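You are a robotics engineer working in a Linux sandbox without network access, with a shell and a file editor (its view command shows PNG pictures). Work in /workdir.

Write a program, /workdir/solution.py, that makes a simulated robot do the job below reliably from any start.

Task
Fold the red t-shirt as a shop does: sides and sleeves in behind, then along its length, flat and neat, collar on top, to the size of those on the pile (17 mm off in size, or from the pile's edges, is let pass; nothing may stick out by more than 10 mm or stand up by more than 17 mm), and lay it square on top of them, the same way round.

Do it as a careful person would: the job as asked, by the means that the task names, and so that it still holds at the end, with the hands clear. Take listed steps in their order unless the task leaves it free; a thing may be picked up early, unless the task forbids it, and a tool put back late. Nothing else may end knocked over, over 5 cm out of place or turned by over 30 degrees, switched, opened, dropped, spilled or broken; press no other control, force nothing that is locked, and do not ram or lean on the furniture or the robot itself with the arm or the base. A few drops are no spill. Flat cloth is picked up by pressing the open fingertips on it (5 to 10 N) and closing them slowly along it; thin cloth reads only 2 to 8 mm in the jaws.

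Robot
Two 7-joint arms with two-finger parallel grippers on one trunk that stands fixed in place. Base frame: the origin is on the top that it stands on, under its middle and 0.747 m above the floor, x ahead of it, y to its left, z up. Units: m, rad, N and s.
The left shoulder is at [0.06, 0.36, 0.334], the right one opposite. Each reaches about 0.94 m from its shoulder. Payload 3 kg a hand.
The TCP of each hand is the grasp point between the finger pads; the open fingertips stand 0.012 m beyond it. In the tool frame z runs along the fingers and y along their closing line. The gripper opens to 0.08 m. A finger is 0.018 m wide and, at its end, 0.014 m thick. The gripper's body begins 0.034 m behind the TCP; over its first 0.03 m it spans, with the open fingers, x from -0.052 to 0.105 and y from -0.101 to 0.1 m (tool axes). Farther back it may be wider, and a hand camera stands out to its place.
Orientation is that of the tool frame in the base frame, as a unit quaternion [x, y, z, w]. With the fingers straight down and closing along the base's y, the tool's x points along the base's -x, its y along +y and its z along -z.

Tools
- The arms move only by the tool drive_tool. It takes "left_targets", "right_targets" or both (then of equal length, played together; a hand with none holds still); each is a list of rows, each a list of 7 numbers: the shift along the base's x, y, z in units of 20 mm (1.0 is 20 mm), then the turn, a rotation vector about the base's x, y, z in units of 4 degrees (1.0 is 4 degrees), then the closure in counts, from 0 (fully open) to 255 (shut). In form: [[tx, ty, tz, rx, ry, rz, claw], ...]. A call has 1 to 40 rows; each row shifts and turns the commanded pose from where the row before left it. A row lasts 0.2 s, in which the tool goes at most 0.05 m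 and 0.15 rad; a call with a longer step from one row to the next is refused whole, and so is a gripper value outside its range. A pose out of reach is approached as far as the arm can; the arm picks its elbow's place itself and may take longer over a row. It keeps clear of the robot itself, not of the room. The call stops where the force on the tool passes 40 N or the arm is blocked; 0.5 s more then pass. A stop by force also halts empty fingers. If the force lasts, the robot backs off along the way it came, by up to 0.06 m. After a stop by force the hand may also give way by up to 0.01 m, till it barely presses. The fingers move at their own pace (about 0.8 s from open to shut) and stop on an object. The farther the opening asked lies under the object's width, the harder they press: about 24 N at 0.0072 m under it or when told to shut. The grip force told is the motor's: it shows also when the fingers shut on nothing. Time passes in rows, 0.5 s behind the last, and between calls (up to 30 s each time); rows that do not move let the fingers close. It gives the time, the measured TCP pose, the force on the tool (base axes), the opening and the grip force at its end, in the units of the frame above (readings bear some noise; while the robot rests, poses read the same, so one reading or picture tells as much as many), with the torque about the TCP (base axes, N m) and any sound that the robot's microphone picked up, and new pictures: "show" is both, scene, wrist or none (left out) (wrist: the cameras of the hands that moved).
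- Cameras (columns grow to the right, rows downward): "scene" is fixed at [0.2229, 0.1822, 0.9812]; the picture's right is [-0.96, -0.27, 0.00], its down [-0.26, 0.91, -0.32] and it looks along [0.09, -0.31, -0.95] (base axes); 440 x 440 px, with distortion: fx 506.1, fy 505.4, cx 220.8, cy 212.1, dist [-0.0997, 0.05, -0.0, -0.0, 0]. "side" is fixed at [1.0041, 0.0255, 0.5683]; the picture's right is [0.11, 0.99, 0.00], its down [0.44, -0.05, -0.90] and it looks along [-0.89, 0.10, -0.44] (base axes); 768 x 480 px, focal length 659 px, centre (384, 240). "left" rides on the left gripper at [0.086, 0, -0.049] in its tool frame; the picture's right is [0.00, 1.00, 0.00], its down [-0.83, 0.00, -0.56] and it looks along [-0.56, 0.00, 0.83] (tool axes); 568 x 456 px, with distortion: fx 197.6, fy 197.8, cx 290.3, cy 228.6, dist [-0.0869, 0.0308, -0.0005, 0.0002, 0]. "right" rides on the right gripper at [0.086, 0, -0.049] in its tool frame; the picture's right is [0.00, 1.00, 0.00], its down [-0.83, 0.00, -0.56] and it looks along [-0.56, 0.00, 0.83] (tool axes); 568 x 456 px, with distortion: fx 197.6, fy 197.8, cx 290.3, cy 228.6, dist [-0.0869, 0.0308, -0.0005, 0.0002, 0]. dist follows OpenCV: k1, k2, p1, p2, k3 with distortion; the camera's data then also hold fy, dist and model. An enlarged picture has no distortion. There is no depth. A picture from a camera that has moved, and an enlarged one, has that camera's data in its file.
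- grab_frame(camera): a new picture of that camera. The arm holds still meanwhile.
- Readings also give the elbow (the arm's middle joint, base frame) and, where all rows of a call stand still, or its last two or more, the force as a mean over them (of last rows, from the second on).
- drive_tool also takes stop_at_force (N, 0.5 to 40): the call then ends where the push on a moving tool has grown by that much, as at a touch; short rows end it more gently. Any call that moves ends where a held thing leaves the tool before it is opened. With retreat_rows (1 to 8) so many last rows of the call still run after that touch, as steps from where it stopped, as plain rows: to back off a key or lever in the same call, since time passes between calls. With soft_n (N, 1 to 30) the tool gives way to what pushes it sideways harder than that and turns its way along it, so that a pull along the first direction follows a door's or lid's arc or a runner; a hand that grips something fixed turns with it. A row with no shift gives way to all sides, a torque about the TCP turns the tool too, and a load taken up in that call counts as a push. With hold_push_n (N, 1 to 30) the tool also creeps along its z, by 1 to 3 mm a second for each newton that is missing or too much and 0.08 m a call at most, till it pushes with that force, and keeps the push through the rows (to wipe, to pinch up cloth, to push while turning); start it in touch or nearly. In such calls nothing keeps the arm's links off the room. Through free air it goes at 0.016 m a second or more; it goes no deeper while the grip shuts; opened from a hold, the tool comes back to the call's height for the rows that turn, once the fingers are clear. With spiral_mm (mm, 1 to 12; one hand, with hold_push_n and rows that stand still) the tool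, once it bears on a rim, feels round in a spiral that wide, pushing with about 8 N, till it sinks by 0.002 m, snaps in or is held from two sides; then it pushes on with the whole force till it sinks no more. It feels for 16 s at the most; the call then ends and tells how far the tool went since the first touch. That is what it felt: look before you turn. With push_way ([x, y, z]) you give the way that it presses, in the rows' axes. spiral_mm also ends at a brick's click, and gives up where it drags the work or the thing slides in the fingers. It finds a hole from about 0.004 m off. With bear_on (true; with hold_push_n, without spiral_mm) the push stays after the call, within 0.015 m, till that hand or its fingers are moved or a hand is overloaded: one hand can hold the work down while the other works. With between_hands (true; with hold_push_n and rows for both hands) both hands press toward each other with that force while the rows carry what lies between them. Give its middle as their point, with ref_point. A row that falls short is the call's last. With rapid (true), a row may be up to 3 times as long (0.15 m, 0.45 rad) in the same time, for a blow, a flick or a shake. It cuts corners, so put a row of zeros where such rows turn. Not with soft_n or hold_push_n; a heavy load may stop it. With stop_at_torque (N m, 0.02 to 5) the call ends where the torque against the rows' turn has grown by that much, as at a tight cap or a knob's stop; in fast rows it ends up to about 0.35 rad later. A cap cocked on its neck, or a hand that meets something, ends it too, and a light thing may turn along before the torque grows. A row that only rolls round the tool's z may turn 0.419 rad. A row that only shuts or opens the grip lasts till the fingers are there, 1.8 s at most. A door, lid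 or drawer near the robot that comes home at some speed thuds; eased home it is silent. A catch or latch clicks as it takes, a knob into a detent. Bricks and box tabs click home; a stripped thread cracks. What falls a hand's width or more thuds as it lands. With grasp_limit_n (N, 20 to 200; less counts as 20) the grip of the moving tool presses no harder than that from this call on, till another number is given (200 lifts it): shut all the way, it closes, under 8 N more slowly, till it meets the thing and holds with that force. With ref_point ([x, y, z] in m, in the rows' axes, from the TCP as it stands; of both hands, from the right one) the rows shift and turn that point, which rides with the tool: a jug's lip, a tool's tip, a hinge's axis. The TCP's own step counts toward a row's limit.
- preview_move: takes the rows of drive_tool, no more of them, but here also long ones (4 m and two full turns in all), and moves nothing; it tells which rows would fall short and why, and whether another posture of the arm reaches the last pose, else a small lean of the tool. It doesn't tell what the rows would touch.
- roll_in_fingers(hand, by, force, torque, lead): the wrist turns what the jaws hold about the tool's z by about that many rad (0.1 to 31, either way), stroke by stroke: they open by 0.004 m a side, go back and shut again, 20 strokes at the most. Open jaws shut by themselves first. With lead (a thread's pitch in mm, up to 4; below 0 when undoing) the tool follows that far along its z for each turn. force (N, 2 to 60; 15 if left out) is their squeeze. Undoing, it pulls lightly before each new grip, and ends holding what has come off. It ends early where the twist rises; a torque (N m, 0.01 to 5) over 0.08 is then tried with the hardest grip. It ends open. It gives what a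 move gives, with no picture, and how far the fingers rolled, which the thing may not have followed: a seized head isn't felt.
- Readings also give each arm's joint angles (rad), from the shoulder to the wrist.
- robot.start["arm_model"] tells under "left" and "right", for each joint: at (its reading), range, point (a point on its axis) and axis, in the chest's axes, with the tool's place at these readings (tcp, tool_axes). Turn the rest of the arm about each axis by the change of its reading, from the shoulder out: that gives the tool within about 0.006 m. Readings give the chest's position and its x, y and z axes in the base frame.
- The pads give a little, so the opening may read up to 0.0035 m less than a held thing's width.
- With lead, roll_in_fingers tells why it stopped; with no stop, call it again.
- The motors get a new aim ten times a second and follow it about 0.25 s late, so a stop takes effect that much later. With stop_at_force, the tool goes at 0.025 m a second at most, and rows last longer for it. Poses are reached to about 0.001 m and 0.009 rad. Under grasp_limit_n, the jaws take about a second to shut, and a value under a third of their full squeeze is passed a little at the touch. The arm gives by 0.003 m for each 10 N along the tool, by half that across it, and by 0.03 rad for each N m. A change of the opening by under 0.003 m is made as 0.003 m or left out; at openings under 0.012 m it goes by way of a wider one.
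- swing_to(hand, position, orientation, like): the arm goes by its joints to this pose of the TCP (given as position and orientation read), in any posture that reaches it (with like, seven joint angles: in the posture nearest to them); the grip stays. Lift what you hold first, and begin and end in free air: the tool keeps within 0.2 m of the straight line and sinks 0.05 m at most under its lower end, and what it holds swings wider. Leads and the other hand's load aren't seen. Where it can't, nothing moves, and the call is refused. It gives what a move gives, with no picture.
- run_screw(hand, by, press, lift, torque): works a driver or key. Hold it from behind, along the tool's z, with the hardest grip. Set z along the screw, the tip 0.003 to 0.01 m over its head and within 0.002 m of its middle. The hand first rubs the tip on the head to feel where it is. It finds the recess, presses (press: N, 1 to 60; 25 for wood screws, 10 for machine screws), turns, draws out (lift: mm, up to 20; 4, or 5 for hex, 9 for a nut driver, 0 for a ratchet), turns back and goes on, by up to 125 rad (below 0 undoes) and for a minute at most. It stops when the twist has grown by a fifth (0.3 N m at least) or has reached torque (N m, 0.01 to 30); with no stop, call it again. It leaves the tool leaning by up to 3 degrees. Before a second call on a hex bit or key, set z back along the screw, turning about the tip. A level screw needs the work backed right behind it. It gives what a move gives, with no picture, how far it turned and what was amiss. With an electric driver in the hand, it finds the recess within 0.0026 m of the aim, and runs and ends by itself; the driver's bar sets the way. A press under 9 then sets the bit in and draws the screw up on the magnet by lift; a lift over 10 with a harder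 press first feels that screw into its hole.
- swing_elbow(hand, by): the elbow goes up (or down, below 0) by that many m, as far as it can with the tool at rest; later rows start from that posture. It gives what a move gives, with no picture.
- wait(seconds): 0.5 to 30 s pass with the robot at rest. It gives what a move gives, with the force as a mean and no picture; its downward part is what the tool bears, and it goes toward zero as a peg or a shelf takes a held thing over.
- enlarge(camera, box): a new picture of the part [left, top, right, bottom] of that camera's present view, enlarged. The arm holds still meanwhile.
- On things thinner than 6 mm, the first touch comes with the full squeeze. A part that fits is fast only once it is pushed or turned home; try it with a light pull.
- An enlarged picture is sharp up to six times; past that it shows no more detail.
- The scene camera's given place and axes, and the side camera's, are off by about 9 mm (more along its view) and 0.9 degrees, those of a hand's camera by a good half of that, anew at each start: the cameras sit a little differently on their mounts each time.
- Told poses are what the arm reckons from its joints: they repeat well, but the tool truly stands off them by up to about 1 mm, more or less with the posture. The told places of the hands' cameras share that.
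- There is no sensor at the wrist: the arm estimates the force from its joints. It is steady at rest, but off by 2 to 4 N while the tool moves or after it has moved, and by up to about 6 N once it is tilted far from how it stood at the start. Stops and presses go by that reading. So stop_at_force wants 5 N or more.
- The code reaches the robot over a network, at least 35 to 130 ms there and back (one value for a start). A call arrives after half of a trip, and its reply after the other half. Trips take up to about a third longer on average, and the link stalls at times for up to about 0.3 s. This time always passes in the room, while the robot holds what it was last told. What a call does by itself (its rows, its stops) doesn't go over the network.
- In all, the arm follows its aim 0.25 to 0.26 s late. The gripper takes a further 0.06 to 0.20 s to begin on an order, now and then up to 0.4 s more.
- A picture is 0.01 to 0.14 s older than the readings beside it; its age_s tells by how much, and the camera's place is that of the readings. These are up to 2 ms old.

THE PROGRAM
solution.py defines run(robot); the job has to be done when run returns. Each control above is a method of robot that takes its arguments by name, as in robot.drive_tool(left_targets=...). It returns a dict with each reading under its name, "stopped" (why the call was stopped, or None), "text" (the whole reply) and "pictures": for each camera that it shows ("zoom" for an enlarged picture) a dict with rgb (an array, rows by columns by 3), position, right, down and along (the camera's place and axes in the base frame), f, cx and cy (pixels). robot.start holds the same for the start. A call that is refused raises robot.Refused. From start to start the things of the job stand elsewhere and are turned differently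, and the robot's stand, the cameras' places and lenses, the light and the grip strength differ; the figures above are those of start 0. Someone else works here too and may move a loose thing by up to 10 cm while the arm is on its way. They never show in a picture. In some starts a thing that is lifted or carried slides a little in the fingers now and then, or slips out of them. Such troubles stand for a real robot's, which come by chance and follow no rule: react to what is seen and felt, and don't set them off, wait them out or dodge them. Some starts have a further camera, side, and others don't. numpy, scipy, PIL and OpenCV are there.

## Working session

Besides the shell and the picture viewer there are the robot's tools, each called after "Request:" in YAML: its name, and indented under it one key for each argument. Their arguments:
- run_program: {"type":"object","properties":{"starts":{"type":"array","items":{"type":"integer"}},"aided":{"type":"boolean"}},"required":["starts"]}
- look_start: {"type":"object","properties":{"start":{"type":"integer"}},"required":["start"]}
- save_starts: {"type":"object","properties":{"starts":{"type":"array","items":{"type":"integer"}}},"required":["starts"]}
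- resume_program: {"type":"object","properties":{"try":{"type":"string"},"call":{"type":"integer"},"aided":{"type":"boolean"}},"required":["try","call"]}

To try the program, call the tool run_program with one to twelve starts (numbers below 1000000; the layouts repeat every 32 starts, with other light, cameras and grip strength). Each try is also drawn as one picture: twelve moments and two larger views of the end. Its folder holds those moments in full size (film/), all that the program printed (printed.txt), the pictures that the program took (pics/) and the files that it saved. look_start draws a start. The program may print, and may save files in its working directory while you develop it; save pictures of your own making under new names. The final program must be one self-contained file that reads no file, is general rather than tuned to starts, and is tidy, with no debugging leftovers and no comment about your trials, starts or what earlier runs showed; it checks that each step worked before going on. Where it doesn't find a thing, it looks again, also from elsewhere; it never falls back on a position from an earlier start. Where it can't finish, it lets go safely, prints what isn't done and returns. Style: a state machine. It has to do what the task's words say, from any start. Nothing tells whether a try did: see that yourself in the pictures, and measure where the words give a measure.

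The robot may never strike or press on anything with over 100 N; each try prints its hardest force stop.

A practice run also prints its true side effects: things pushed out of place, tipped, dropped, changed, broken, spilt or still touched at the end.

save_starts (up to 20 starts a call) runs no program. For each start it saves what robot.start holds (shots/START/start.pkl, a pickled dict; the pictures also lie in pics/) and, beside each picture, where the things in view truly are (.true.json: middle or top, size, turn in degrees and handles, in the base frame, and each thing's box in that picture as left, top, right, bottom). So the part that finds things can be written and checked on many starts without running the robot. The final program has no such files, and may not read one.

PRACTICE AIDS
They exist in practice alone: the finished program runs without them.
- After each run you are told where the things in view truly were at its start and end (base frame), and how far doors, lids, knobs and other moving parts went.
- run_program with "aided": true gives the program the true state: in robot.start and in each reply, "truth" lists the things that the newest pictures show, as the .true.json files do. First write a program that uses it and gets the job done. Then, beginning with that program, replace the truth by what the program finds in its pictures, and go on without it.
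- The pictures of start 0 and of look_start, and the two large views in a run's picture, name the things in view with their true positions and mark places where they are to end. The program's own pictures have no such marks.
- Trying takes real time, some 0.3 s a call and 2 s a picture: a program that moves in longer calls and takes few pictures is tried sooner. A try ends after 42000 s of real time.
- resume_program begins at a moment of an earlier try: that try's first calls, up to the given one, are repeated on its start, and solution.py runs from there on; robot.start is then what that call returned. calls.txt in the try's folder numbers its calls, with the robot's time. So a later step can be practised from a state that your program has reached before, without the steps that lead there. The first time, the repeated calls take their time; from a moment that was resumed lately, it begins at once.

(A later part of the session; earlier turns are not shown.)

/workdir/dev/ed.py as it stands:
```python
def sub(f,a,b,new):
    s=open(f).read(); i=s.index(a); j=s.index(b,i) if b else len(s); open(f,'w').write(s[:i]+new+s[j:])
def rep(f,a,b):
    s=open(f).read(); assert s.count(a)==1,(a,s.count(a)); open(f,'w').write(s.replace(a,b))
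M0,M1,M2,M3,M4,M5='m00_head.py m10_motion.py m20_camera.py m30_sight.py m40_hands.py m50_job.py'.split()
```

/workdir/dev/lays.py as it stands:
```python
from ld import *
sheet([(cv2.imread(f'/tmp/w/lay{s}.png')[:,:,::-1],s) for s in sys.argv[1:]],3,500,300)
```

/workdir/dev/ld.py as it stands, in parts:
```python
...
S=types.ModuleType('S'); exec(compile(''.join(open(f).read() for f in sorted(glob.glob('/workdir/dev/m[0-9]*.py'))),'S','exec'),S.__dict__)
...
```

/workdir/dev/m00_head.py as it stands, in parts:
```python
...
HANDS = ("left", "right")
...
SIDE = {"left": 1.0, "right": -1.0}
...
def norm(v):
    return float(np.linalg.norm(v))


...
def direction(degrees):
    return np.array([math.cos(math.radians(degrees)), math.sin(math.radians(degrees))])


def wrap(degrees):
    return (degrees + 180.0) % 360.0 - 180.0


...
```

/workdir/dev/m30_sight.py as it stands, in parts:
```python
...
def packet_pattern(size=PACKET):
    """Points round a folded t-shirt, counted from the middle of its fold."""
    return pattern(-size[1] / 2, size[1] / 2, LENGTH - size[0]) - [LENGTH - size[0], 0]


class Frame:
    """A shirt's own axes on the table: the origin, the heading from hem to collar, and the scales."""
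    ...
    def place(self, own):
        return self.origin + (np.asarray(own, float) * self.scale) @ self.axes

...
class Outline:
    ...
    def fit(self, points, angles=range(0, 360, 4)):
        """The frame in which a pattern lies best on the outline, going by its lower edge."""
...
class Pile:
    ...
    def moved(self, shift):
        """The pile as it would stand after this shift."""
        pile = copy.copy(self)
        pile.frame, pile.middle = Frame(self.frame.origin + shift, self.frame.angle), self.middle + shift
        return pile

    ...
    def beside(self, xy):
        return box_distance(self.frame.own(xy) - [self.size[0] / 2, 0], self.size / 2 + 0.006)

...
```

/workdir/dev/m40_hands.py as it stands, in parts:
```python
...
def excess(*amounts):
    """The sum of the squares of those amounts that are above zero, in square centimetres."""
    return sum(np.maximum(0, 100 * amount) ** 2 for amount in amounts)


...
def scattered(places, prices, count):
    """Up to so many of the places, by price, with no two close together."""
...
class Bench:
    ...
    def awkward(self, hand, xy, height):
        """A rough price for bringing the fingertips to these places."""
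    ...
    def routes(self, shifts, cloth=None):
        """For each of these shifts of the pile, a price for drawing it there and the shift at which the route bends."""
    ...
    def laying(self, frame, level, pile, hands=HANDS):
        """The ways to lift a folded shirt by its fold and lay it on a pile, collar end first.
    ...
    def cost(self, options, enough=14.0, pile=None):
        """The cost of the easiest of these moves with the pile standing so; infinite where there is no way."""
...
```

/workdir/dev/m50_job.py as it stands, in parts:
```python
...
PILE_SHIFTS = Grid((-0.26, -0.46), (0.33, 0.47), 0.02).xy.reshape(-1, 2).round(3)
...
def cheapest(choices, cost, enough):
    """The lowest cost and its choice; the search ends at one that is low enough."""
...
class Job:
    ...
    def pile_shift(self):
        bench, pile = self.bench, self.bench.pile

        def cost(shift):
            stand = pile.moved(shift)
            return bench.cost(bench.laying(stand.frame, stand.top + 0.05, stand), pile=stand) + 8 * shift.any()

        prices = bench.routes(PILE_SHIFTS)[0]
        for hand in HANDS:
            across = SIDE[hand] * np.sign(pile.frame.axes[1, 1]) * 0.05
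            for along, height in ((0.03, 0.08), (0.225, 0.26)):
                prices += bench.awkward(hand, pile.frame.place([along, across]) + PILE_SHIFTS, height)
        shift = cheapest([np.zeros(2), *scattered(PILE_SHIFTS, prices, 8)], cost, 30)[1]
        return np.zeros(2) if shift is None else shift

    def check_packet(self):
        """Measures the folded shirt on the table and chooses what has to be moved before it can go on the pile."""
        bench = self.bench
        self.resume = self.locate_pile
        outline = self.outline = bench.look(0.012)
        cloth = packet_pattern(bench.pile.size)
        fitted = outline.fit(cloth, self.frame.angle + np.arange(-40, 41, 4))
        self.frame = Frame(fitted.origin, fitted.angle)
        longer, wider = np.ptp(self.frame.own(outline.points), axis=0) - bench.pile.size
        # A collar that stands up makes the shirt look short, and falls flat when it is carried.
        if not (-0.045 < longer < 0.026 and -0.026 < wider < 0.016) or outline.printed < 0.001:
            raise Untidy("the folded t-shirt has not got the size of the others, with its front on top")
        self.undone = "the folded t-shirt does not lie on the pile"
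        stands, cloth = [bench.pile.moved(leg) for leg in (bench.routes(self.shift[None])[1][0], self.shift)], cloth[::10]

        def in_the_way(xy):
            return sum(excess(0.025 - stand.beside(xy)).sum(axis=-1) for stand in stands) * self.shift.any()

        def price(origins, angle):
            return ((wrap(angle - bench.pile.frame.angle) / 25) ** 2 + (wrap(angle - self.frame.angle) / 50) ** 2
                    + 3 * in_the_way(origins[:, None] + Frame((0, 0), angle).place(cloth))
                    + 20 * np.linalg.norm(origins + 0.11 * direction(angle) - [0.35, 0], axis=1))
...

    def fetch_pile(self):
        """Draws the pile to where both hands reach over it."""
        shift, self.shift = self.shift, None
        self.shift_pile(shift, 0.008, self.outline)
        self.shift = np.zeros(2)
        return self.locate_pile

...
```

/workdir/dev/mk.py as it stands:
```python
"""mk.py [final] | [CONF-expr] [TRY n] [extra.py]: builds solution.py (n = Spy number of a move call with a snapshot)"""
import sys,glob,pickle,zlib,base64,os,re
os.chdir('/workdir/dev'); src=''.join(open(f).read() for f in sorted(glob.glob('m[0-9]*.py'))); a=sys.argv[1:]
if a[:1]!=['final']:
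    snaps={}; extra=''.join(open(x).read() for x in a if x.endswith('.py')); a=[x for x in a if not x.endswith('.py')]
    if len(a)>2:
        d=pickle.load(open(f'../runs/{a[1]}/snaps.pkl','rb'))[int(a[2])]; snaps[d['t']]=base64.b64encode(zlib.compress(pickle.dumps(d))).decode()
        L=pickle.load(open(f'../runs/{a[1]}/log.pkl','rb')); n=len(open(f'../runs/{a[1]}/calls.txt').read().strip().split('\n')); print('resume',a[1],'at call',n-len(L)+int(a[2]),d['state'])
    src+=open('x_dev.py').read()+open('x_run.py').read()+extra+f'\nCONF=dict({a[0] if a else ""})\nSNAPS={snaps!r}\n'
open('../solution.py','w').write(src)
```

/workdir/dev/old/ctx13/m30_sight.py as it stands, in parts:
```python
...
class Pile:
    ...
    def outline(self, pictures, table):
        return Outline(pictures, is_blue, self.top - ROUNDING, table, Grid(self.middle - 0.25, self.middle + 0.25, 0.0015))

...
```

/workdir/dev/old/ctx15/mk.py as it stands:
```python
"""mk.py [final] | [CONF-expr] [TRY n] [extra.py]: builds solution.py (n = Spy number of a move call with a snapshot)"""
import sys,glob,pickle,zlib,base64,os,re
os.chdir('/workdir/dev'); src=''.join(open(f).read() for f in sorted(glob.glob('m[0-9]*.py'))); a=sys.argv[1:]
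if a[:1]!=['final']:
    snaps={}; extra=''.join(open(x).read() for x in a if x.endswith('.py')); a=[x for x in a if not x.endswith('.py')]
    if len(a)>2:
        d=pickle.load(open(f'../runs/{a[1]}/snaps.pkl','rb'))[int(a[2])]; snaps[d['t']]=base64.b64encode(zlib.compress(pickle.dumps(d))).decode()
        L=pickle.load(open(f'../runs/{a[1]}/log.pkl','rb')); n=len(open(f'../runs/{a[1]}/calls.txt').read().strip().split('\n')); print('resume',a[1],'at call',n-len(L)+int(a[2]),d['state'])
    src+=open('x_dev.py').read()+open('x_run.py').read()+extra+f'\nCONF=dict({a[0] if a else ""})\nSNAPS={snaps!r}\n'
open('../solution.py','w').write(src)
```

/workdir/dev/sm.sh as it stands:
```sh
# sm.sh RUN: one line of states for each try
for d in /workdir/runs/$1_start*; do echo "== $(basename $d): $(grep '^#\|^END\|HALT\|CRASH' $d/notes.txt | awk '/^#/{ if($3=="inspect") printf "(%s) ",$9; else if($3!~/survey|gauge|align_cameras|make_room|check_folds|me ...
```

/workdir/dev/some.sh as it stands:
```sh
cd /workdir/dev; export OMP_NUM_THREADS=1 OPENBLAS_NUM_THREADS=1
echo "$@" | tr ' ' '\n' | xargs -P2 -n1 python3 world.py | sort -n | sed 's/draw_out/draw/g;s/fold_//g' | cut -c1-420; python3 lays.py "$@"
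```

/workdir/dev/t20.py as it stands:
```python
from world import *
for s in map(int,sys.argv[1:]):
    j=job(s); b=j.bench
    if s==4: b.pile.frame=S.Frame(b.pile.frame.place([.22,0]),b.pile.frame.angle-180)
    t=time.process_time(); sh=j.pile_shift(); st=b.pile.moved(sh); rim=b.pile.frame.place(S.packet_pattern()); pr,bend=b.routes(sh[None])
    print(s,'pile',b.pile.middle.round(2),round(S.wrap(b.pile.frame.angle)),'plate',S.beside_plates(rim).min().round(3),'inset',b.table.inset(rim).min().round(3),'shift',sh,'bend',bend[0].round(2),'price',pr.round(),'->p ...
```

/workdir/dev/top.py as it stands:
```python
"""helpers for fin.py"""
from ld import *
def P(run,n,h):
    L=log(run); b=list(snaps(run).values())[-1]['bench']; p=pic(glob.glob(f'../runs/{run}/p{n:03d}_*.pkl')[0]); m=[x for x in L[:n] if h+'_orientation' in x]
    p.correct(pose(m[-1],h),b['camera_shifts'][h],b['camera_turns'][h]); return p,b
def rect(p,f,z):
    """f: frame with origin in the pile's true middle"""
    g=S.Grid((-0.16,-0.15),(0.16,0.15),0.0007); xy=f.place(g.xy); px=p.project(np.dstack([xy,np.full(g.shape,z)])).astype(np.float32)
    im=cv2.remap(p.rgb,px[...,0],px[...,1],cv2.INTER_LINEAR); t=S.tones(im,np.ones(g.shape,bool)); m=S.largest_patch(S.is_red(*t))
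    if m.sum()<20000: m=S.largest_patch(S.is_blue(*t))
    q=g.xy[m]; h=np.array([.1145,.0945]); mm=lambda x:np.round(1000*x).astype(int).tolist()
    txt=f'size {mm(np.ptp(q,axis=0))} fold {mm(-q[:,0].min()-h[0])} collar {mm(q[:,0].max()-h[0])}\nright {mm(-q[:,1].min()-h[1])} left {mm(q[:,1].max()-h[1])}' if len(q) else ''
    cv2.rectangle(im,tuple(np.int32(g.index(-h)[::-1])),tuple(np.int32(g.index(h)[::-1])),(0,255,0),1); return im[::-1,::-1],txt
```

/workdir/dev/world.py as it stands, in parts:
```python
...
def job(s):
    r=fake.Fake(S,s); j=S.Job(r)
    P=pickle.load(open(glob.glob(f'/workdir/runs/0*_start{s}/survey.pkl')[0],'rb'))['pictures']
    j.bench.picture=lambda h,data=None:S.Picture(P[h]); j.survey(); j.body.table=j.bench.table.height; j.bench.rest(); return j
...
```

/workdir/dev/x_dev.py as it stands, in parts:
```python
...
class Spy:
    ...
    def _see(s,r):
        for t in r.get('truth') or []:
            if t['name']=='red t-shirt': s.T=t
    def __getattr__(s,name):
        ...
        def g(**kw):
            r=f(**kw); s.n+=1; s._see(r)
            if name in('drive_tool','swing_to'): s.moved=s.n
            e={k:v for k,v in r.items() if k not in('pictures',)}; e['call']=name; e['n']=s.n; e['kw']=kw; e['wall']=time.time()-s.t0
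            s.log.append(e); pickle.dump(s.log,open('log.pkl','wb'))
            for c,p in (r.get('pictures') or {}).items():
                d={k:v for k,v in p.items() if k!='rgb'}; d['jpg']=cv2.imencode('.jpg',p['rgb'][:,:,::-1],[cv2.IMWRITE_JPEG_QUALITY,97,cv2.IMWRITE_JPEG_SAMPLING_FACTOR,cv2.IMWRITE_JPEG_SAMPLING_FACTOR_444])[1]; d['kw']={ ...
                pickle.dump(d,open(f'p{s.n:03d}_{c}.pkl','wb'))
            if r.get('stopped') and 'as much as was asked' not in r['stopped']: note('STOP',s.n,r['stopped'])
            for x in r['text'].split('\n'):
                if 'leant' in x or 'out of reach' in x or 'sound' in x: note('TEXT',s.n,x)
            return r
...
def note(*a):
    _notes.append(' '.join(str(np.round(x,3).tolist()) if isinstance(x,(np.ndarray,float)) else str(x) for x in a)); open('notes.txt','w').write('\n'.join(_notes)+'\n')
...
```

```bash
cd /workdir/dev; time sh some.sh 15 11 17 14 8 9 1 10
```

```text
1 draw 1 spread 4 smooth 5 27 slide (-10) 0 0 smooth 22 side 5 5 side x 5 slide (-84) 1 1 side 5 5 length x 38 28 slide (24) 0 0 length 29 29 25 slide (52) 6 6 15 fetch_pile [0.16, -0.28] 1 14 carry 14 pat return_pile 1
8 draw 1 spread 4 smooth 9 16 slide (10) 0 0 smooth 16 side 5 5 side x 5 slide (78) 1 1 side 5 5 length 36 36 79 57 18 slide (-102) 10 10 16 fetch_pile [0.18, -0.22] 1 19 carry 19 pat return_pile 1
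9 draw 1 spread 5 smooth 6 18 slide (35) 1 1 smooth 17 side 6 6 side x 6 slide (78) 1 1 side 6 6 length x 31 slide (6) 0 0 length 31 31 x 18 slide (-90) 6 6 18 fetch_pile [0.16, -0.3] 1 18 carry 18 pat return_pile 1
10 draw 1 spread 7 smooth 11 21 slide (35) 1 1 smooth 16 side 12 12 side x 6 slide (72) 1 1 side 6 6 length x 30 slide (-24) 1 1 length 30 30 79/2s 28 slide (-63) 8 8 28 fetch_pile [0.08, -0.2] 0 28/2s carry 28 pat return_pile 1
11 draw 1 spread 21 smooth 19 16 slide (40) 3 3 smooth 16 side 20 20 side x 23 slide (72) 1 1 side 63 67 20 slide (-6) 0 0 side 20 20 length x 41 29 slide (-12) 0 0 length x x x 27 slide (-6) 0 0 length 40 40 41/6s fetch_pile [0.12, -0.32] 1 39/5s carry 39/5s pat return_pile 7
14 draw 2 spread 14 smooth 8 52 42 33 5 26 slide (20) 0 0 smooth 26 side 5 5 side x 9 slide (72) 2 2 side 9 9 length x 29 slide (-12) 0 0 length 30 30 x 49/6s 6 slide (-91) 13/3s 13/3s 5 carry 5 pat
15 draw 2 spread 19 smooth 18 19 slide (40) 4 4 smooth 20 side 15 15 side x 16 slide (66) 4 4 side 16 16 length x 28 slide (-18) 1 1 length 28 28 x x x x x x x x 230/4s x x slide (-76) 33 33 x x x x x x x x x x x slide (-24) 16 16 x x x x x x x x x x x slide (0) 12 12 x carry x 28 pat x
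17 draw 4 spread 38/11s smooth 18 19 slide (55) 2 2 smooth 18 side 18 18 side x 13 slide (42) 1 1 side 10 10 length x 35 42 39 29 slide (-12) 1 1 length 29 29 x 13 slide (-100) 28/5s 28/5s 13 fetch_pile [-0.02, -0.2] 0 13 carry 13 pat return_pile 0
real	4m41.390s
user	8m1.472s
sys	0m15.357s
```

```bash
cd /workdir/dev; cat > e_.py <<'E'
from ed import *
rep(M5,'''            return bench.cost(bench.laying(stand.frame, stand.top + 0.05, stand), pile=stand) + 8 * shift.any()
''','''            over = bench.cost(bench.laying(stand.frame, stand.top + 0.05, stand), pile=stand) + 8 * shift.any()
            return max(over, self.pickup_site(shift)[0] / 2) if over < 40 else 2 * over
''')
sub(M5,"        stands, cloth = [bench.pile.moved(leg)","    def fetch_pile",'''        here = self.pickup_cost(self.frame, self.shift)
        if here > 60 and self.slides < 4:
            there, self.goal = self.pickup_site(self.shift)
            if there < 0.7 * here:
                return self.slide
        return self.fetch_pile if self.shift.any() and here < math.inf else self.carry

''')
rep(M5,'''        cloth = packet_pattern(bench.pile.size)
        fitted = outline.fit(cloth, self.frame.angle''','''        fitted = outline.fit(packet_pattern(bench.pile.size), self.frame.angle''')
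rep(M5,'''    def check_packet(self):''','''    def in_the_way(self, xy, shift):
        """A price for cloth at these places while the pile is drawn along by this shift."""
        legs = (self.bench.routes(shift[None])[1][0], shift)
        return sum(excess(0.025 - self.bench.pile.beside(xy - leg)).sum(axis=-1) for leg in legs) * shift.any()

    def pickup_cost(self, site, shift):
        bench, stand = self.bench, self.bench.pile.moved(shift)
        if self.in_the_way(site.place(packet_pattern()[::10]), shift) > 4:
            return math.inf
        return bench.cost(bench.laying(site, bench.table.height, stand), 25, stand)

    def pickup_site(self, shift):
        """The cost of carrying the folded shirt to the shifted pile from where it would lie best for that, and its frame there."""
        bench, pile, cloth = self.bench, self.bench.pile, packet_pattern()[::10]

        def price(origins, angle):
            return ((wrap(angle - pile.frame.angle) / 25) ** 2 + (wrap(angle - self.frame.angle) / 50) ** 2
                    + 3 * self.in_the_way(origins[:, None] + Frame((0, 0), angle).place(cloth), shift)
                    + 20 * np.linalg.norm(origins + 0.11 * direction(angle) - [0.35, 0], axis=1))

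        grips = {h: [[0.03, SIDE[h] * np.sign(pile.frame.axes[1, 1]) * 0.05, 0]] for h in HANDS}
        sites = bench.sites(pile.frame.angle + np.arange(-60, 61, 12), np.c_[cloth, 0 * cloth[:, 0]], grips, price, 10)
        return cheapest(sites, lambda site: self.pickup_cost(site, shift), 45)

    def check_packet(self):''')
E
python3 e_.py; time sh some.sh 15 7
```

```text
7 draw gather 0 draw 1 spread 3 smooth 3 8 slide (-25) 1 1 smooth 8 side 3 3 side 15 15 length 35/5s 35/5s x x x x x x x 39/3s slide (-133) 15 15 42/4s fetch_pile [0.1, 0.34] 0 42/4s carry 42/4s pat return_pile 0
15 draw 2 spread 19 smooth 18 19 slide (40) 4 4 smooth 20 side 15 15 side x 16 slide (66) 4 4 side 16 16 length x 28 slide (-18) 1 1 length 28 28 89 42 slide (-88) 6 6 85 45/4s 85 x 92 x x x x x x slide (-12) 6 6 31/4s fetch_pile [0.14, -0.32] 3 33/4s carry 33/4s pat return_pile 6
real	2m28.907s
user	4m9.888s
sys	0m9.863s
```

```bash
cd /workdir/dev; cat > t22.py <<'E'
from world import *
s=int(sys.argv[1]); j=job(s); b=j.bench; j.frame=S.Frame((0.3,0),b.pile.frame.angle+60)
for sh in map(np.array,eval(sys.argv[2])):
    st=b.pile.moved(sh); c,f=j.pickup_site(sh)
    print(s,sh,'route',b.routes(sh[None])[0].round(),'over',round(min(999,b.cost(b.laying(st.frame,st.top+.05,st),pile=st))),'pick',round(min(999,c)),f and (f.origin.round(2),round(f.angle)),flush=True)
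E
export OMP_NUM_THREADS=1 OPENBLAS_NUM_THREADS=1; python3 t22.py 15 "[(.18,-.09),(.18,-.16),(.16,-.24),(.12,-.04)]" & python3 t22.py 11 "[(.18,-.14),(.16,-.2),(.14,-.26),(.14,-.12)]"; wait
```

```text
15 [ 0.18 -0.09] route [7.] over 2 pick 32 (array([ 0.39, -0.02]), 165)
15 [ 0.18 -0.16] route [11.] over 2 pick 15 (array([ 0.39, -0.02]), 165)
15 [ 0.16 -0.24] route [12.] over 4 pick 43 (array([0.39, 0.01]), 177)
11 [ 0.18 -0.14] route [99.] over 14 pick 42 (array([0.39, 0.06]), 194)
15 [ 0.12 -0.04] route [4.] over 6 pick 34 (array([ 0.39, -0.02]), 165)
11 [ 0.16 -0.2 ] route [52.] over 2 pick 37 (array([0.38, 0.1 ]), 206)
11 [ 0.14 -0.26] route [23.] over 4 pick 26 (array([0.38, 0.03]), 194)
11 [ 0.14 -0.12] route [7.] over 6 pick 23 (array([0.39, 0.06]), 194)
```

```bash
cd /workdir/dev; cat > e_.py <<'E'
from ed import *
sub(M5,"        prices = bench.routes(PILE_SHIFTS)[0]\n","        return np.zeros(2) if shift",'''        prices, reach = bench.routes(PILE_SHIFTS)[0], 0
        for hand in HANDS:
            across = SIDE[hand] * np.sign(pile.frame.axes[1, 1]) * 0.05
            for along, height in ((0.03, 0.08), (0.225, 0.26)):
                reach += bench.awkward(hand, pile.frame.place([along, across]) + PILE_SHIFTS, height)
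        shifts = [*scattered(PILE_SHIFTS, prices + 0.15 * reach, 3), *scattered(PILE_SHIFTS, prices + reach, 7)]
        shift = cheapest([np.zeros(2), *shifts], cost, 30)[1]
''')
E
python3 e_.py; sed -i 's/    t=time.process_time(); sh=j.pile_shift()/    j.frame=S.Frame((.3,0),b.pile.frame.angle+60); t=time.process_time(); sh=j.pile_shift()/; s/,f.{time.process_time()-t:.0f}s.,flush/,f"{time.process_time()-t:.0f}s",round(min(999,j.pickup_site(sh)[0])),flush/' t20.py; export OMP_NUM_THREADS=1 OPENBLAS_NUM_THREADS=1; (python3 t20.py 1 4 7 8 9 10 11 > /tmp/w/b0.txt 2>&1 & python3 t20.py 15 17 19 20 21 23 26 > /tmp/w/b1.txt 2>&1; wait); sort -n /tmp/w/b0.txt /tmp/w/b1.txt
```

```text
1 pile [0.21 0.57] 173 plate 0.024 inset 0.153 shift [ 0.14 -0.08] bend [ 0.14 -0.03] price [6.] ->plate 0.077 inset 0.018 cost 3 8s 25
4 pile [ 0.34 -0.42] 8 plate 0.059 inset 0.328 shift [0.02 0.02] bend [0.01 0.01] price [1.] ->plate 0.079 inset 0.304 cost 13 7s 28
7 pile [ 0.37 -0.53] -14 plate 0.105 inset 0.317 shift [0.1  0.34] bend [0.05 0.17] price [11.] ->plate 0.178 inset 0.161 cost 8 76s 50
8 pile [0.22 0.57] 154 plate 0.035 inset 0.19 shift [ 0.14 -0.12] bend [ 0.07 -0.06] price [6.] ->plate 0.082 inset 0.047 cost 2 6s 20
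9 pile [0.2  0.58] 174 plate 0.037 inset 0.185 shift [ 0.16 -0.14] bend [ 0.16 -0.06] price [8.] ->plate 0.089 inset 0.018 cost 3 5s 24
10 pile [0.31 0.54] 173 plate 0.045 inset 0.142 shift [ 0.08 -0.12] bend [ 0.04 -0.06] price [4.] ->plate 0.109 inset 0.041 cost 2 7s 29
11 pile [0.19 0.59] -166 plate 0.018 inset 0.174 shift [ 0.14 -0.14] bend [ 0.14 -0.06] price [8.] ->plate 0.054 inset 0.013 cost 5 19s 30
15 pile [0.19 0.54] 153 plate -0.003 inset 0.211 shift [ 0.18 -0.1 ] bend [ 0.18 -0.04] price [7.] ->plate 0.086 inset 0.013 cost 2 8s 18
17 pile [0.41 0.49] 121 plate 0.142 inset 0.11 shift [-0.04 -0.12] bend [-0.02 -0.06] price [4.] ->plate 0.09 inset 0.08 cost 3 12s 15
19 pile [ 0.21 -0.52] 34 plate -0.006 inset 0.446 shift [0.16 0.16] bend [0.16 0.06] price [8.] ->plate 0.07 inset 0.251 cost 8 19s 18
20 pile [ 0.3  -0.47] -18 plate 0.021 inset 0.349 shift [0.16 0.28] bend [0.08 0.14] price [10.] ->plate 0.166 inset 0.154 cost 12 77s 27
21 pile [ 0.17 -0.61] 8 plate 0.056 inset 0.498 shift [0.2  0.24] bend [0.2 0.1] price [11.] ->plate 0.09 inset 0.262 cost 5 6s 26
23 pile [0.36 0.55] -178 plate 0.096 inset 0.056 shift [ 0.02 -0.14] bend [ 0.01 -0.07] price [4.] ->plate 0.106 inset 0.028 cost 2 4s 23
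26 pile [ 0.23 -0.58] 31 plate 0.047 inset 0.418 shift [0.14 0.16] bend [0.07 0.08] price [6.] ->plate 0.068 inset 0.246 cost 19 8s 30
```

```bash
cd /workdir/dev; python3 - <<'E'
from ed import *
rep('x_dev.py',"            r=f(**kw); s.n+=1; s._see(r)\n","""            try: r=f(**kw)
            except s.Refused as e: note('TEXT refused',s.n,name,str(e)[:200]); raise
            s.n+=1; s._see(r)
""")
E
python3 mk.py "go=go,wall=4200,free=FREE_STATES,most=dict(recover=10)" c12.py; python3 -c "import ast;ast.parse(open('/workdir/solution.py').read())"; python3 -m pyflakes ../solution.py 2>&1 | head -5
```

```text
python3.13: No module named pyflakes
```

Request:
run_program:
  starts: [293,295,299,303,305,306,301,315,316,309,289,313]
  aided: true

```text
start 293: the program ran to its end; ended at 551 s after 368 calls; force stops 1, the hardest at 48 N; side effects: tee pile was pushed out of place; picture: runs/077_start293/film.png
truly, at the start (base frame, m): red t-shirt middle [0.187, 0.141, 0.017], its own corners (two of the hem, then the upper outer ends) [[0.14, 0.112, -0.002], [0.19, 0.147, -0.003], [0.227, 0.084, -0.004], [0.129, 0.25, -0.003]], the middle of its top edge [0.228, 0.182, -0.003], 22% lying open
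truly, at the end (base frame, m): red t-shirt middle [0.429, -0.408, 0.069], its own corners (two of the hem, then the upper outer ends) [[0.481, -0.362, 0.066], [0.495, -0.407, 0.066], [0.489, -0.37, 0.059], [0.482, -0.446, 0.072]], the middle of its top edge [0.54, -0.363, 0.059], 30% lying open; folded blue t-shirt middle [0.44, -0.402, 0.047], turned -74.0 degrees; folded yellow t-shirt middle [0.45, -0.403, 0.026], turned -73.0 degrees; folded green t-shirt middle [0.442, -0.397, 0.005], turned -76.0 degrees
edges beyond those of the pile: [[0, 14], [17, 7]] mm, standing up: 25 mm
edges beyond those of the pile: [[8, 13], [17, 7]] mm, standing up: 12 mm
edges beyond those of the pile: [[9, 13], [17, 7]] mm, standing up: 10 mm
check_pile: the t-shirt does not lie flat and square on the pile

start 295: the program ran to its end; ended at 456 s after 301 calls; force stops 0; side effects: none; picture: runs/077_start295/film.png
truly, at the start (base frame, m): red t-shirt middle [0.155, -0.117, 0.017], its own corners (two of the hem, then the upper outer ends) [[0.114, -0.155, -0.002], [0.157, -0.11, -0.003], [0.206, -0.165, -0.004], [0.076, -0.022, -0.003]], the middle of its top edge [0.187, -0.069, -0.003], 22% lying open; folded blue t-shirt middle [0.374, -0.514, 0.047], turned -105.0 degrees; folded yellow t-shirt middle [0.382, -0.517, 0.026], turned -103.0 degrees; folded green t-shirt middle [0.376, -0.509, 0.005], turned -106.0 degrees
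truly, at the end (base frame, m): red t-shirt middle [0.366, 0.042, 0.005], its own corners (two of the hem, then the upper outer ends) [[0.229, -0.122, -0.003], [0.328, 0.016, -0.003], [0.354, 0.311, 0.005], [0.359, -0.128, -0.004]], the middle of its top edge [0.373, 0.126, -0.003], 48% lying open; folded blue t-shirt middle [0.374, -0.514, 0.047], turned -105.0 degrees; folded yellow t-shirt middle [0.382, -0.517, 0.026], turned -103.0 degrees; folded green t-shirt middle [0.376, -0.509, 0.005], turned -106.0 degrees
check_packet: the folded t-shirt has not got the size of the others, with its front on top

start 299: the program ran to its end; ended at 570 s after 398 calls; force stops 0; side effects: tee pile was pushed out of place; picture: runs/077_start299/film.png
truly, at the start (base frame, m): red t-shirt middle [0.235, 0.182, 0.018], its own corners (two of the hem, then the upper outer ends) [[0.289, 0.194, 0.0], [0.23, 0.177, -0.002], [0.215, 0.249, -0.002], [0.254, 0.06, -0.002]], the middle of its top edge [0.183, 0.157, -0.002], 22% lying open; folded blue t-shirt middle [0.192, 0.569, 0.049], turned 102.0 degrees; folded yellow t-shirt middle [0.182, 0.572, 0.027], turned 104.0 degrees; folded green t-shirt middle [0.189, 0.566, 0.007], turned 101.0 degrees
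truly, at the end (base frame, m): red t-shirt middle [0.357, 0.437, 0.07], its own corners (two of the hem, then the upper outer ends) [[0.317, 0.415, 0.067], [0.31, 0.439, 0.076], [0.29, 0.393, 0.071], [0.317, 0.411, 0.07]], the middle of its top edge [0.25, 0.397, 0.061], 30% lying open; folded blue t-shirt middle [0.353, 0.446, 0.049], turned 102.0 degrees; folded yellow t-shirt middle [0.343, 0.449, 0.027], turned 103.0 degrees; folded green t-shirt middle [0.349, 0.444, 0.007], turned 101.0 degrees
edges beyond those of the pile: [[-13, 16], [3, 17]] mm, standing up: 27 mm
edges beyond those of the pile: [[-7, 16], [3, 17]] mm, standing up: 13 mm
edges beyond those of the pile: [[-6, 16], [3, 18]] mm, standing up: 12 mm
edges beyond those of the pile: [[-4, 15], [3, 18]] mm, standing up: 11 mm
check_pile: the t-shirt does not lie flat and square on the pile

start 303: the program ran to its end; ended at 507 s after 383 calls; force stops 0; side effects: none; picture: runs/077_start303/film.png
truly, at the start (base frame, m): red t-shirt middle [0.171, 0.152, 0.015], its own corners (two of the hem, then the upper outer ends) [[0.225, 0.164, -0.004], [0.166, 0.148, -0.006], [0.152, 0.22, -0.006], [0.19, 0.031, -0.006]], the middle of its top edge [0.119, 0.128, -0.005], 22% lying open; folded blue t-shirt middle [0.189, 0.534, 0.045], turned 63.0 degrees; folded yellow t-shirt middle [0.183, 0.545, 0.024], turned 64.0 degrees; folded green t-shirt middle [0.186, 0.536, 0.003], turned 61.0 degrees
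truly, at the end (base frame, m): red t-shirt middle [0.199, 0.516, 0.066], its own corners (two of the hem, then the upper outer ends) [[0.151, 0.535, 0.061], [0.183, 0.564, 0.065], [0.122, 0.509, 0.071], [0.147, 0.585, 0.056]], the middle of its top edge [0.097, 0.561, 0.03], 28% lying open; folded blue t-shirt middle [0.211, 0.519, 0.045], turned 61.0 degrees; folded yellow t-shirt middle [0.205, 0.529, 0.024], turned 62.0 degrees; folded green t-shirt middle [0.207, 0.52, 0.003], turned 60.0 degrees
edges beyond those of the pile: [[-6, 13], [-5, 15]] mm, standing up: 20 mm
edges beyond those of the pile: [[0, 12], [-5, 16]] mm, standing up: 11 mm
edges beyond those of the pile: [[1, 3], [6, 6]] mm, standing up: 13 mm
edges beyond those of the pile: [[4, 3], [6, 6]] mm, standing up: 13 mm
edges beyond those of the pile: [[5, 3], [7, 6]] mm, standing up: 14 mm
Done: the red t-shirt lies folded on the pile.

start 305: the program ran to its end; ended at 404 s after 234 calls; force stops 1, the hardest at 40 N; side effects: none; picture: runs/077_start305/film.png
truly, at the start (base frame, m): red t-shirt middle [0.199, 0.056, 0.019], its own corners (two of the hem, then the upper outer ends) [[0.252, 0.039, 0.0], [0.192, 0.055, -0.002], [0.217, 0.124, -0.002], [0.152, -0.058, -0.002]], the middle of its top edge [0.141, 0.062, -0.001], 22% lying open; folded blue t-shirt middle [0.408, 0.484, 0.049], turned 30.0 degrees; folded yellow t-shirt middle [0.404, 0.489, 0.028], turned 32.0 degrees; folded green t-shirt middle [0.403, 0.481, 0.007], turned 29.0 degrees
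truly, at the end (base frame, m): red t-shirt middle [0.263, 0.056, 0.023], its own corners (two of the hem, then the upper outer ends) [[0.334, 0.015, -0.001], [0.248, 0.06, 0.001], [0.198, 0.095, -0.002], [0.193, 0.049, -0.002]], the middle of its top edge [0.22, 0.043, 0.007], 20% lying open
draw_out: the t-shirt is no longer where it was seen

start 306: the program ran to its end; ended at 607 s after 420 calls; force stops 0; side effects: tee pile was pushed out of place; picture: runs/077_start306/film.png
truly, at the start (base frame, m): red t-shirt middle [0.136, 0.124, 0.015], its own corners (two of the hem, then the upper outer ends) [[0.095, 0.086, -0.004], [0.138, 0.131, -0.005], [0.186, 0.075, -0.006], [0.058, 0.22, -0.006]], the middle of its top edge [0.169, 0.172, -0.005], 22% lying open; folded blue t-shirt middle [0.232, -0.124, 0.045], turned -48.0 degrees; folded yellow t-shirt middle [0.241, -0.123, 0.024], turned -47.0 degrees; folded green t-shirt middle [0.233, -0.123, 0.003], turned -49.0 degrees
truly, at the end (base frame, m): red t-shirt middle [0.484, -0.409, 0.068], its own corners (two of the hem, then the upper outer ends) [[0.514, -0.353, 0.068], [0.536, -0.372, 0.061], [0.501, -0.426, 0.064], [0.567, -0.415, 0.071]], the middle of its top edge [0.578, -0.329, 0.057], 26% lying open; folded blue t-shirt middle [0.49, -0.402, 0.045], turned -48.0 degrees; folded yellow t-shirt middle [0.498, -0.4, 0.024], turned -47.0 degrees; folded green t-shirt middle [0.49, -0.4, 0.003], turned -50.0 degrees
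edges beyond those of the pile: [[-5, 19], [-5, -2]] mm, standing up: 26 mm
edges beyond those of the pile: [[3, 19], [-5, -2]] mm, standing up: 14 mm
edges beyond those of the pile: [[4, 19], [-5, -2]] mm, standing up: 12 mm
edges beyond those of the pile: [[4, 20], [-5, -2]] mm, standing up: 11 mm
check_pile: the t-shirt does not lie flat and square on the pile

start 301: the program ran to its end; ended at 498 s after 340 calls; force stops 0; side effects: none; picture: runs/077_start301/film.png
truly, at the start (base frame, m): red t-shirt middle [0.248, 0.168, 0.013], its own corners (two of the hem, then the upper outer ends) [[0.304, 0.17, -0.006], [0.242, 0.165, -0.008], [0.242, 0.238, -0.008], [0.244, 0.045, -0.008]], the middle of its top edge [0.192, 0.154, -0.007], 22% lying open; folded blue t-shirt middle [0.273, 0.456, 0.043], turned 66.0 degrees; folded yellow t-shirt middle [0.266, 0.459, 0.022], turned 67.0 degrees; folded green t-shirt middle [0.27, 0.45, 0.001], turned 65.0 degrees
truly, at the end (base frame, m): red t-shirt middle [0.28, 0.453, 0.065], its own corners (two of the hem, then the upper outer ends) [[0.221, 0.443, 0.065], [0.234, 0.47, 0.064], [0.271, 0.525, 0.061], [0.256, 0.519, 0.072]], the middle of its top edge [0.165, 0.505, 0.052], 29% lying open; folded blue t-shirt middle [0.273, 0.456, 0.043], turned 66.0 degrees; folded yellow t-shirt middle [0.266, 0.459, 0.022], turned 67.0 degrees; folded green t-shirt middle [0.27, 0.45, 0.001], turned 65.0 degrees
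fold_length: a pinch took no cloth
edges beyond those of the pile: [[-9, 16], [-1, 4]] mm, standing up: 25 mm
edges beyond those of the pile: [[4, 16], [-2, 3]] mm, standing up: 14 mm
edges beyond those of the pile: [[4, 15], [-1, 3]] mm, standing up: 12 mm
edges beyond those of the pile: [[4, 17], [-2, 2]] mm, standing up: 12 mm
check_pile: the t-shirt does not lie flat and square on the pile

start 315: the program ran to its end; ended at 581 s after 427 calls; force stops 0; side effects: none; picture: runs/077_start315/film.png
truly, at the start (base frame, m): red t-shirt middle [0.2, -0.117, 0.012], its own corners (two of the hem, then the upper outer ends) [[0.248, -0.087, -0.007], [0.197, -0.123, -0.008], [0.16, -0.059, -0.009], [0.258, -0.226, -0.008]], the middle of its top edge [0.159, -0.157, -0.008], 22% lying open; folded blue t-shirt middle [0.296, 0.268, 0.042], turned 101.0 degrees
truly, at the end (base frame, m): red t-shirt middle [0.312, 0.275, 0.064], its own corners (two of the hem, then the upper outer ends) [[0.25, 0.231, 0.057], [0.248, 0.265, 0.058], [0.291, 0.259, 0.058], [0.261, 0.331, 0.065]], the middle of its top edge [0.202, 0.252, 0.054], 27% lying open; folded blue t-shirt middle [0.304, 0.265, 0.042], turned 103.0 degrees; folded yellow t-shirt middle [0.292, 0.259, 0.021], turned 104.0 degrees; folded green t-shirt middle [0.298, 0.257, 0.0], turned 101.0 degrees
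edges beyond those of the pile: [[-7, 6], [6, -1]] mm, standing up: 22 mm
edges beyond those of the pile: [[-2, 8], [6, -3]] mm, standing up: 14 mm
edges beyond those of the pile: [[2, 8], [6, -5]] mm, standing up: 10 mm
edges beyond those of the pile: [[7, 7], [0, 0]] mm, standing up: 9 mm
Done: the red t-shirt lies folded on the pile.

start 316: the program ran to its end; ended at 522 s after 362 calls; force stops 5, the hardest at 67 N; side effects: tee pile was pushed out of place; picture: runs/077_start316/film.png
truly, at the start (base frame, m): red t-shirt middle [0.217, -0.037, 0.016], its own corners (two of the hem, then the upper outer ends) [[0.273, -0.033, -0.003], [0.211, -0.041, -0.005], [0.208, 0.032, -0.005], [0.217, -0.16, -0.005]], the middle of its top edge [0.162, -0.054, -0.004], 22% lying open; folded blue t-shirt middle [0.388, 0.369, 0.046], turned 53.0 degrees; folded yellow t-shirt middle [0.382, 0.373, 0.025], turned 54.0 degrees; folded green t-shirt middle [0.384, 0.365, 0.004], turned 51.0 degrees
truly, at the end (base frame, m): red t-shirt middle [0.437, 0.434, 0.067], its own corners (two of the hem, then the upper outer ends) [[0.381, 0.467, 0.065], [0.417, 0.499, 0.065], [0.401, 0.516, 0.057], [0.42, 0.504, 0.073]], the middle of its top edge [0.337, 0.49, 0.058], 28% lying open; folded blue t-shirt middle [0.422, 0.424, 0.046], turned 50.0 degrees; folded yellow t-shirt middle [0.417, 0.427, 0.025], turned 52.0 degrees; folded green t-shirt middle [0.422, 0.422, 0.004], turned 51.0 degrees
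smooth: a move was stopped: stopped in row 1 (left hand): the force on the tool passed its limit at 67 N (the readings are from after the stop); the commanded pose is now the measured one
edges beyond those of the pile: [[-10, 11], [18, 0]] mm, standing up: 23 mm
edges beyond those of the pile: [[-5, 15], [18, -2]] mm, standing up: 13 mm
edges beyond those of the pile: [[-3, 15], [17, -2]] mm, standing up: 10 mm
check_pile: the t-shirt does not lie flat and square on the pile

start 309: the program ran to its end; ended at 540 s after 381 calls; force stops 1, the hardest at 46 N; side effects: tee pile was pushed out of place; picture: runs/077_start309/film.png
truly, at the start (base frame, m): red t-shirt middle [0.221, -0.126, 0.019], its own corners (two of the hem, then the upper outer ends) [[0.178, -0.161, 0.0], [0.223, -0.119, -0.001], [0.268, -0.178, -0.002], [0.15, -0.025, -0.001]], the middle of its top edge [0.257, -0.08, -0.001], 22% lying open; folded blue t-shirt middle [0.183, -0.594, 0.049], turned -84.0 degrees; folded yellow t-shirt middle [0.194, -0.596, 0.028], turned -82.0 degrees; folded green t-shirt middle [0.188, -0.593, 0.007], turned -85.0 degrees
truly, at the end (base frame, m): red t-shirt middle [0.347, -0.418, 0.072], its own corners (two of the hem, then the upper outer ends) [[0.414, -0.388, 0.073], [0.413, -0.41, 0.069], [0.365, -0.455, 0.069], [0.403, -0.457, 0.075]], the middle of its top edge [0.454, -0.387, 0.061], 26% lying open; folded blue t-shirt middle [0.354, -0.419, 0.049], turned -83.0 degrees; folded yellow t-shirt middle [0.363, -0.42, 0.028], turned -82.0 degrees; folded green t-shirt middle [0.356, -0.418, 0.007], turned -84.0 degrees
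edges beyond those of the pile: [[-1, 7], [7, 9]] mm, standing up: 26 mm
edges beyond those of the pile: [[5, 8], [2, 10]] mm, standing up: 17 mm
edges beyond those of the pile: [[5, 12], [2, 11]] mm, standing up: 12 mm
edges beyond those of the pile: [[6, 12], [3, 11]] mm, standing up: 13 mm
check_pile: the t-shirt does not lie flat and square on the pile

start 289: the program ran to its end; ended at 14 s after 13 calls; force stops 0; side effects: none; picture: runs/077_start289/film.png
truly, at the start (base frame, m): red t-shirt middle [0.221, 0.137, 0.02], its own corners (two of the hem, then the upper outer ends) [[0.274, 0.153, 0.001], [0.216, 0.132, 0.0], [0.197, 0.203, -0.001], [0.248, 0.017, -0.001]], the middle of its top edge [0.17, 0.109, 0.0], 22% lying open; folded blue t-shirt middle [0.216, 0.567, 0.05], turned 83.0 degrees; folded green t-shirt middle [0.212, 0.57, 0.008], turned 81.0 degrees
truly, at the end (base frame, m): red t-shirt middle [0.221, 0.137, 0.02], its own corners (two of the hem, then the upper outer ends) [[0.274, 0.153, 0.001], [0.216, 0.132, 0.0], [0.197, 0.203, -0.001], [0.248, 0.017, -0.001]], the middle of its top edge [0.17, 0.109, 0.0], 22% lying open
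gauge: not enough room for the left arm near [0.42 0.2  0.36]
gauge: not enough room for the left arm near [0.42 0.2  0.36]
gauge: not enough room for the left arm near [0.42 0.2  0.36]
gauge: not enough room for the left arm near [0.42 0.2  0.36]
gauge: not enough room for the left arm near [0.42 0.2  0.36]
gauge: not enough room for the left arm near [0.42 0.2  0.36]
gauge: not enough room for the left arm near [0.42 0.2  0.36]
gauge: not enough room for the left arm near [0.42 0.2  0.36]
gauge: not enough room for the left arm near [0.42 0.2  0.36]
gauge: not enough room for the left arm near [0.42 0.2  0.36]
gauge: not enough room for the left arm near [0.42 0.2  0.36]

start 313: the program ran to its end; ended at 513 s after 376 calls; force stops 0; side effects: none; picture: runs/077_start313/film.png
truly, at the start (base frame, m): red t-shirt middle [0.249, 0.093, 0.016], its own corners (two of the hem, then the upper outer ends) [[0.301, 0.112, -0.003], [0.244, 0.087, -0.004], [0.221, 0.157, -0.004], [0.283, -0.026, -0.004]], the middle of its top edge [0.2, 0.061, -0.004], 22% lying open; folded blue t-shirt middle [0.299, 0.39, 0.046], turned 105.0 degrees; folded yellow t-shirt middle [0.287, 0.386, 0.025], turned 106.0 degrees; folded green t-shirt middle [0.294, 0.381, 0.005], turned 103.0 degrees
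truly, at the end (base frame, m): red t-shirt middle [0.307, 0.397, 0.07], its own corners (two of the hem, then the upper outer ends) [[0.252, 0.361, 0.072], [0.259, 0.388, 0.068], [0.272, 0.436, 0.065], [0.248, 0.443, 0.072]], the middle of its top edge [0.192, 0.354, 0.059], 27% lying open; folded blue t-shirt middle [0.299, 0.391, 0.046], turned 105.0 degrees; folded yellow t-shirt middle [0.287, 0.386, 0.025], turned 106.0 degrees; folded green t-shirt middle [0.294, 0.381, 0.005], turned 103.0 degrees
fold_length: a pinch took no cloth
edges beyond those of the pile: [[-11, 13], [4, 1]] mm, standing up: 25 mm
edges beyond those of the pile: [[-4, 13], [0, -2]] mm, standing up: 15 mm
edges beyond those of the pile: [[-3, 13], [0, -2]] mm, standing up: 13 mm
edges beyond those of the pile: [[-1, 14], [1, -2]] mm, standing up: 12 mm
Done: the red t-shirt lies folded on the pile.
```

```bash
cd /workdir/dev; sh sm.sh 077 | grep -v "edges beyond" | cut -c1-700; cat fin.py
```

```text
== 077_start289: recover:1 recover:4 recover:5 recover:6 recover:7 recover:8 recover:9 recover:10 recover:11 recover:12 recover:13 HALT END t 13.5 w 11 
     11 PRINT gauge: not enough room for the left arm near [0.42 0.2  0.36]
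== 077_start293: (0.22) draw:70 gather:70 (0.22) draw:86 (0.41) spread:103 (0.64) spread:122 (0.69) smooth:141 slide:141 (0.69) smooth:155 (0.91) smooth:171 (0.97) side:186 side:201 length:216 slide:216 length:232 check_packet:249 slide:252 check_packet:268 carry:271 check_pile:287 pat:295 check_pile:320 pat:327 check_pile:353 recover:360 HALT END t 550.6 w 5845 
      1 PRINT check_pile: the t-shirt does not lie flat and square on the pile
== 077_start295: (0.22) draw:47 gather:47 (0.22) draw:68 (0.49) smooth:85 slide:85 (0.5) smooth:99 (0.52) smooth:113 (0.52) spread:127 (0.78) smooth:144 slide:144 (0.77) smooth:157 (0.97) side:173 side:191 length:207 slide:207 length:223 check_packet:240 slide:243 check_packet:261 recover:264 (0.3) draw:269 (0.32) draw:285 (0.48) HALT END t 456.2 w 4542 
      1 PRINT check_packet: the folded t-shirt has not got the size of the others, with its front on top
== 077_start299: (0.22) draw:46 (0.39) spread:62 (0.41) spread:79 (0.71) smooth:96 slide:96 (0.67) smooth:111 (0.74) side:126 side:141 slide:141 smooth:158 smooth:174 side:191 length:208 slide:208 length:224 check_packet:244 fetch_pile:247 check_packet:268 carry:271 check_pile:288 pat:297 check_pile:322 pat:329 check_pile:353 pat:360 check_pile:382 recover:389 HALT END t 569.7 w 5670 
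      1 PRINT check_pile: the t-shirt does not lie flat and square on the pile
== 077_start301: (0.22) draw:46 (0.47) spread:62 (0.69) smooth:79 slide:79 (0.7) smooth:92 (0.82) side:107 side:122 slide:122 side:137 length:152 slide:152 length:168 recover:181 length:185 check_packet:203 slide:206 check_packet:223 carry:226 check_pile:244 pat:252 check_pile:275 pat:282 check_pile:296 pat:303 check_pile:324 recover:331 HALT END t 497.8 w 5499 
      1 PRINT fold_length: a pinch took no cloth
      1 PRINT check_pile: the t-shirt does not lie flat and square on the pile
== 077_start303: (0.22) draw:46 (0.44) spread:62 (0.4) spread:79 (0.69) side:97 slide:97 smooth:112 smooth:127 side:141 side:156 slide:156 side:172 length:188 slide:188 length:204 check_packet:224 fetch_pile:227 check_packet:247 carry:250 check_pile:268 pat:276 check_pile:301 return_pile:308 check_pile:321 pat:330 check_pile:344 pat:351 check_pile:366 END t 506.9 w 5137 
      1 PRINT Done: the red t-shirt lies folded on the pile.
== 077_start305: (0.22) draw:46 (0.43) spread:63 draw:63 (0.41) spread:80 (0.52) gather:98 (0.18) draw:120 recover:126 (0.18) draw:130 (0.44) spread:146 draw:146 (0.4) spread:162 (0.32) spread:180 draw:180 (0.37) spread:196 (0.49) gather:211 (0.2) HALT END t 404.4 w 4447 
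      1 PRINT draw_out: the t-shirt is no longer where it was seen
== 077_start306: (0.22) draw:72 gather:72 (0.22) draw:90 (0.52) spread:108 (0.54) spread:125 (0.72) smooth:143 slide:143 (0.73) smooth:157 (0.92) smooth:172 (0.96) smooth:187 (0.94) side:201 side:216 length:232 slide:232 length:248 check_packet:267 slide:270 check_packet:288 carry:291 check_pile:309 pat:318 check_pile:344 pat:351 check_pile:375 pat:382 check_pile:406 recover:413 HALT END t 607.4 w 6045 
      1 PRINT check_pile: the t-shirt does not lie flat and square on the pile
== 077_start309: (0.22) draw:46 gather:46 (0.21) draw:64 (0.41) spread:81 (0.62) spread:98 (0.73) smooth:117 slide:117 (0.73) smooth:131 (0.97) side:147 side:163 length:180 slide:180 length:196 check_packet:214 slide:217 check_packet:233 fetch_pile:236 check_packet:255 carry:258 check_pile:275 pat:283 check_pile:309 pat:316 check_pile:338 pat:345 check_pile:367 recover:374 HALT END t 540.0 w 5820 
      1 PRINT check_pile: the t-shirt does not lie flat and square on the pile
== 077_start313: (0.22) draw:46 (0.42) spread:63 (0.71) smooth:81 slide:81 (0.71) smooth:95 (0.85) smooth:111 (0.89) side:125 side:140 slide:140 side:156 length:171 slide:171 length:188 recover:201 length:206 check_packet:225 slide:228 check_packet:245 carry:248 check_pile:264 pat:272 check_pile:297 pat:304 check_pile:328 pat:335 check_pile:359 END t 512.6 w 5646 
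      1 PRINT fold_length: a pinch took no cloth
      1 TEXT left hand out of reach, approached as far as the arm can: row 1 (row 1: the arm would meet the robot's body; short by 0.013 m and 0.0 rad)
      1 PRINT Done: the red t-shirt lies folded on the pile.
== 077_start315: (0.22) draw:72 (0.45) spread:87 (0.74) spread:104 (0.69) smooth:122 slide:122 (0.7) smooth:135 (0.81) smooth:151 (0.84) side:165 side:181 slide:181 smooth:196 side:213 length:229 slide:229 length:245 check_packet:263 slide:266 check_packet:282 fetch_pile:285 check_packet:305 carry:308 check_pile:325 pat:333 check_pile:358 pat:365 check_pile:388 return_pile:395 check_pile:408 END t 580.4 w 5871 
      1 PRINT Done: the red t-shirt lies folded on the pile.
== 077_start316: (0.22) draw:73 (0.48) spread:90 (0.7) spread:107 (0.72) smooth:124 slide:124 (0.7) smooth:138 recover:153 (0.84) side:157 side:174 slide:174 side:189 length:205 slide:205 length:222 slide:222 length:239 check_packet:257 carry:260 check_pile:276 pat:284 check_pile:313 pat:320 check_pile:346 recover:353 HALT END t 522.0 w 5655 
      1 PRINT smooth: a move was stopped: stopped in row 1 (left hand): the force on the tool passed its limit at 67 N (the readings are from after the stop);
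      1 PRINT check_pile: the t-shirt does not lie flat and square on the pile
"""fin.py run...: last three zooms, first rectified in the true pile's frame"""
from top import *
ims=[]; runs=[os.path.basename(d) for a in sys.argv[1:] for d in sorted(glob.glob(f'../runs/{a}*'))]
for run in runs:
    L=log(run); m=__import__('re').search(r'VIEWS (\d+)',open(f'../runs/{run}/notes.txt').read()); L=L[:int(m[1])] if m else L; tr=lambda n:[t for e in L for t in e.get('truth') or [] if n in t['name']]
    if 'check_pile' not in open(f'../runs/{run}/notes.txt').read(): continue
    T,B=tr('red')[-1],tr('blue')[-1]; z=[e for e in L if e['call']=='enlarge'][-3:]; p,b=P(run,z[0]['n'],z[0]['kw']['camera'])
    f=S.Frame(B['centre'][:2],B['yaw']+90); im,txt=rect(p,f,B['foot_top_z'][1]+0.012); txt=f"{run} top {T['top_z']-B['foot_top_z'][1]:.3f}\n"+txt
    print(txt.replace('\n',' '),'| corners',np.round(1000*f.own(np.array(T['corners']))).astype(int).tolist(),'centre',np.round(1000*f.own(np.array(T['centre']))))
    ims+=[(im,txt)]+([] if os.environ.get('T') else [raw(f"../runs/{run}/p{e['n']:03d}_zoom.pkl")['rgb'][::-1,::-1] for e in z[1:]])
sheet(ims,4,375,400) if os.environ.get('T') else sheet(ims,3,450,360)
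```

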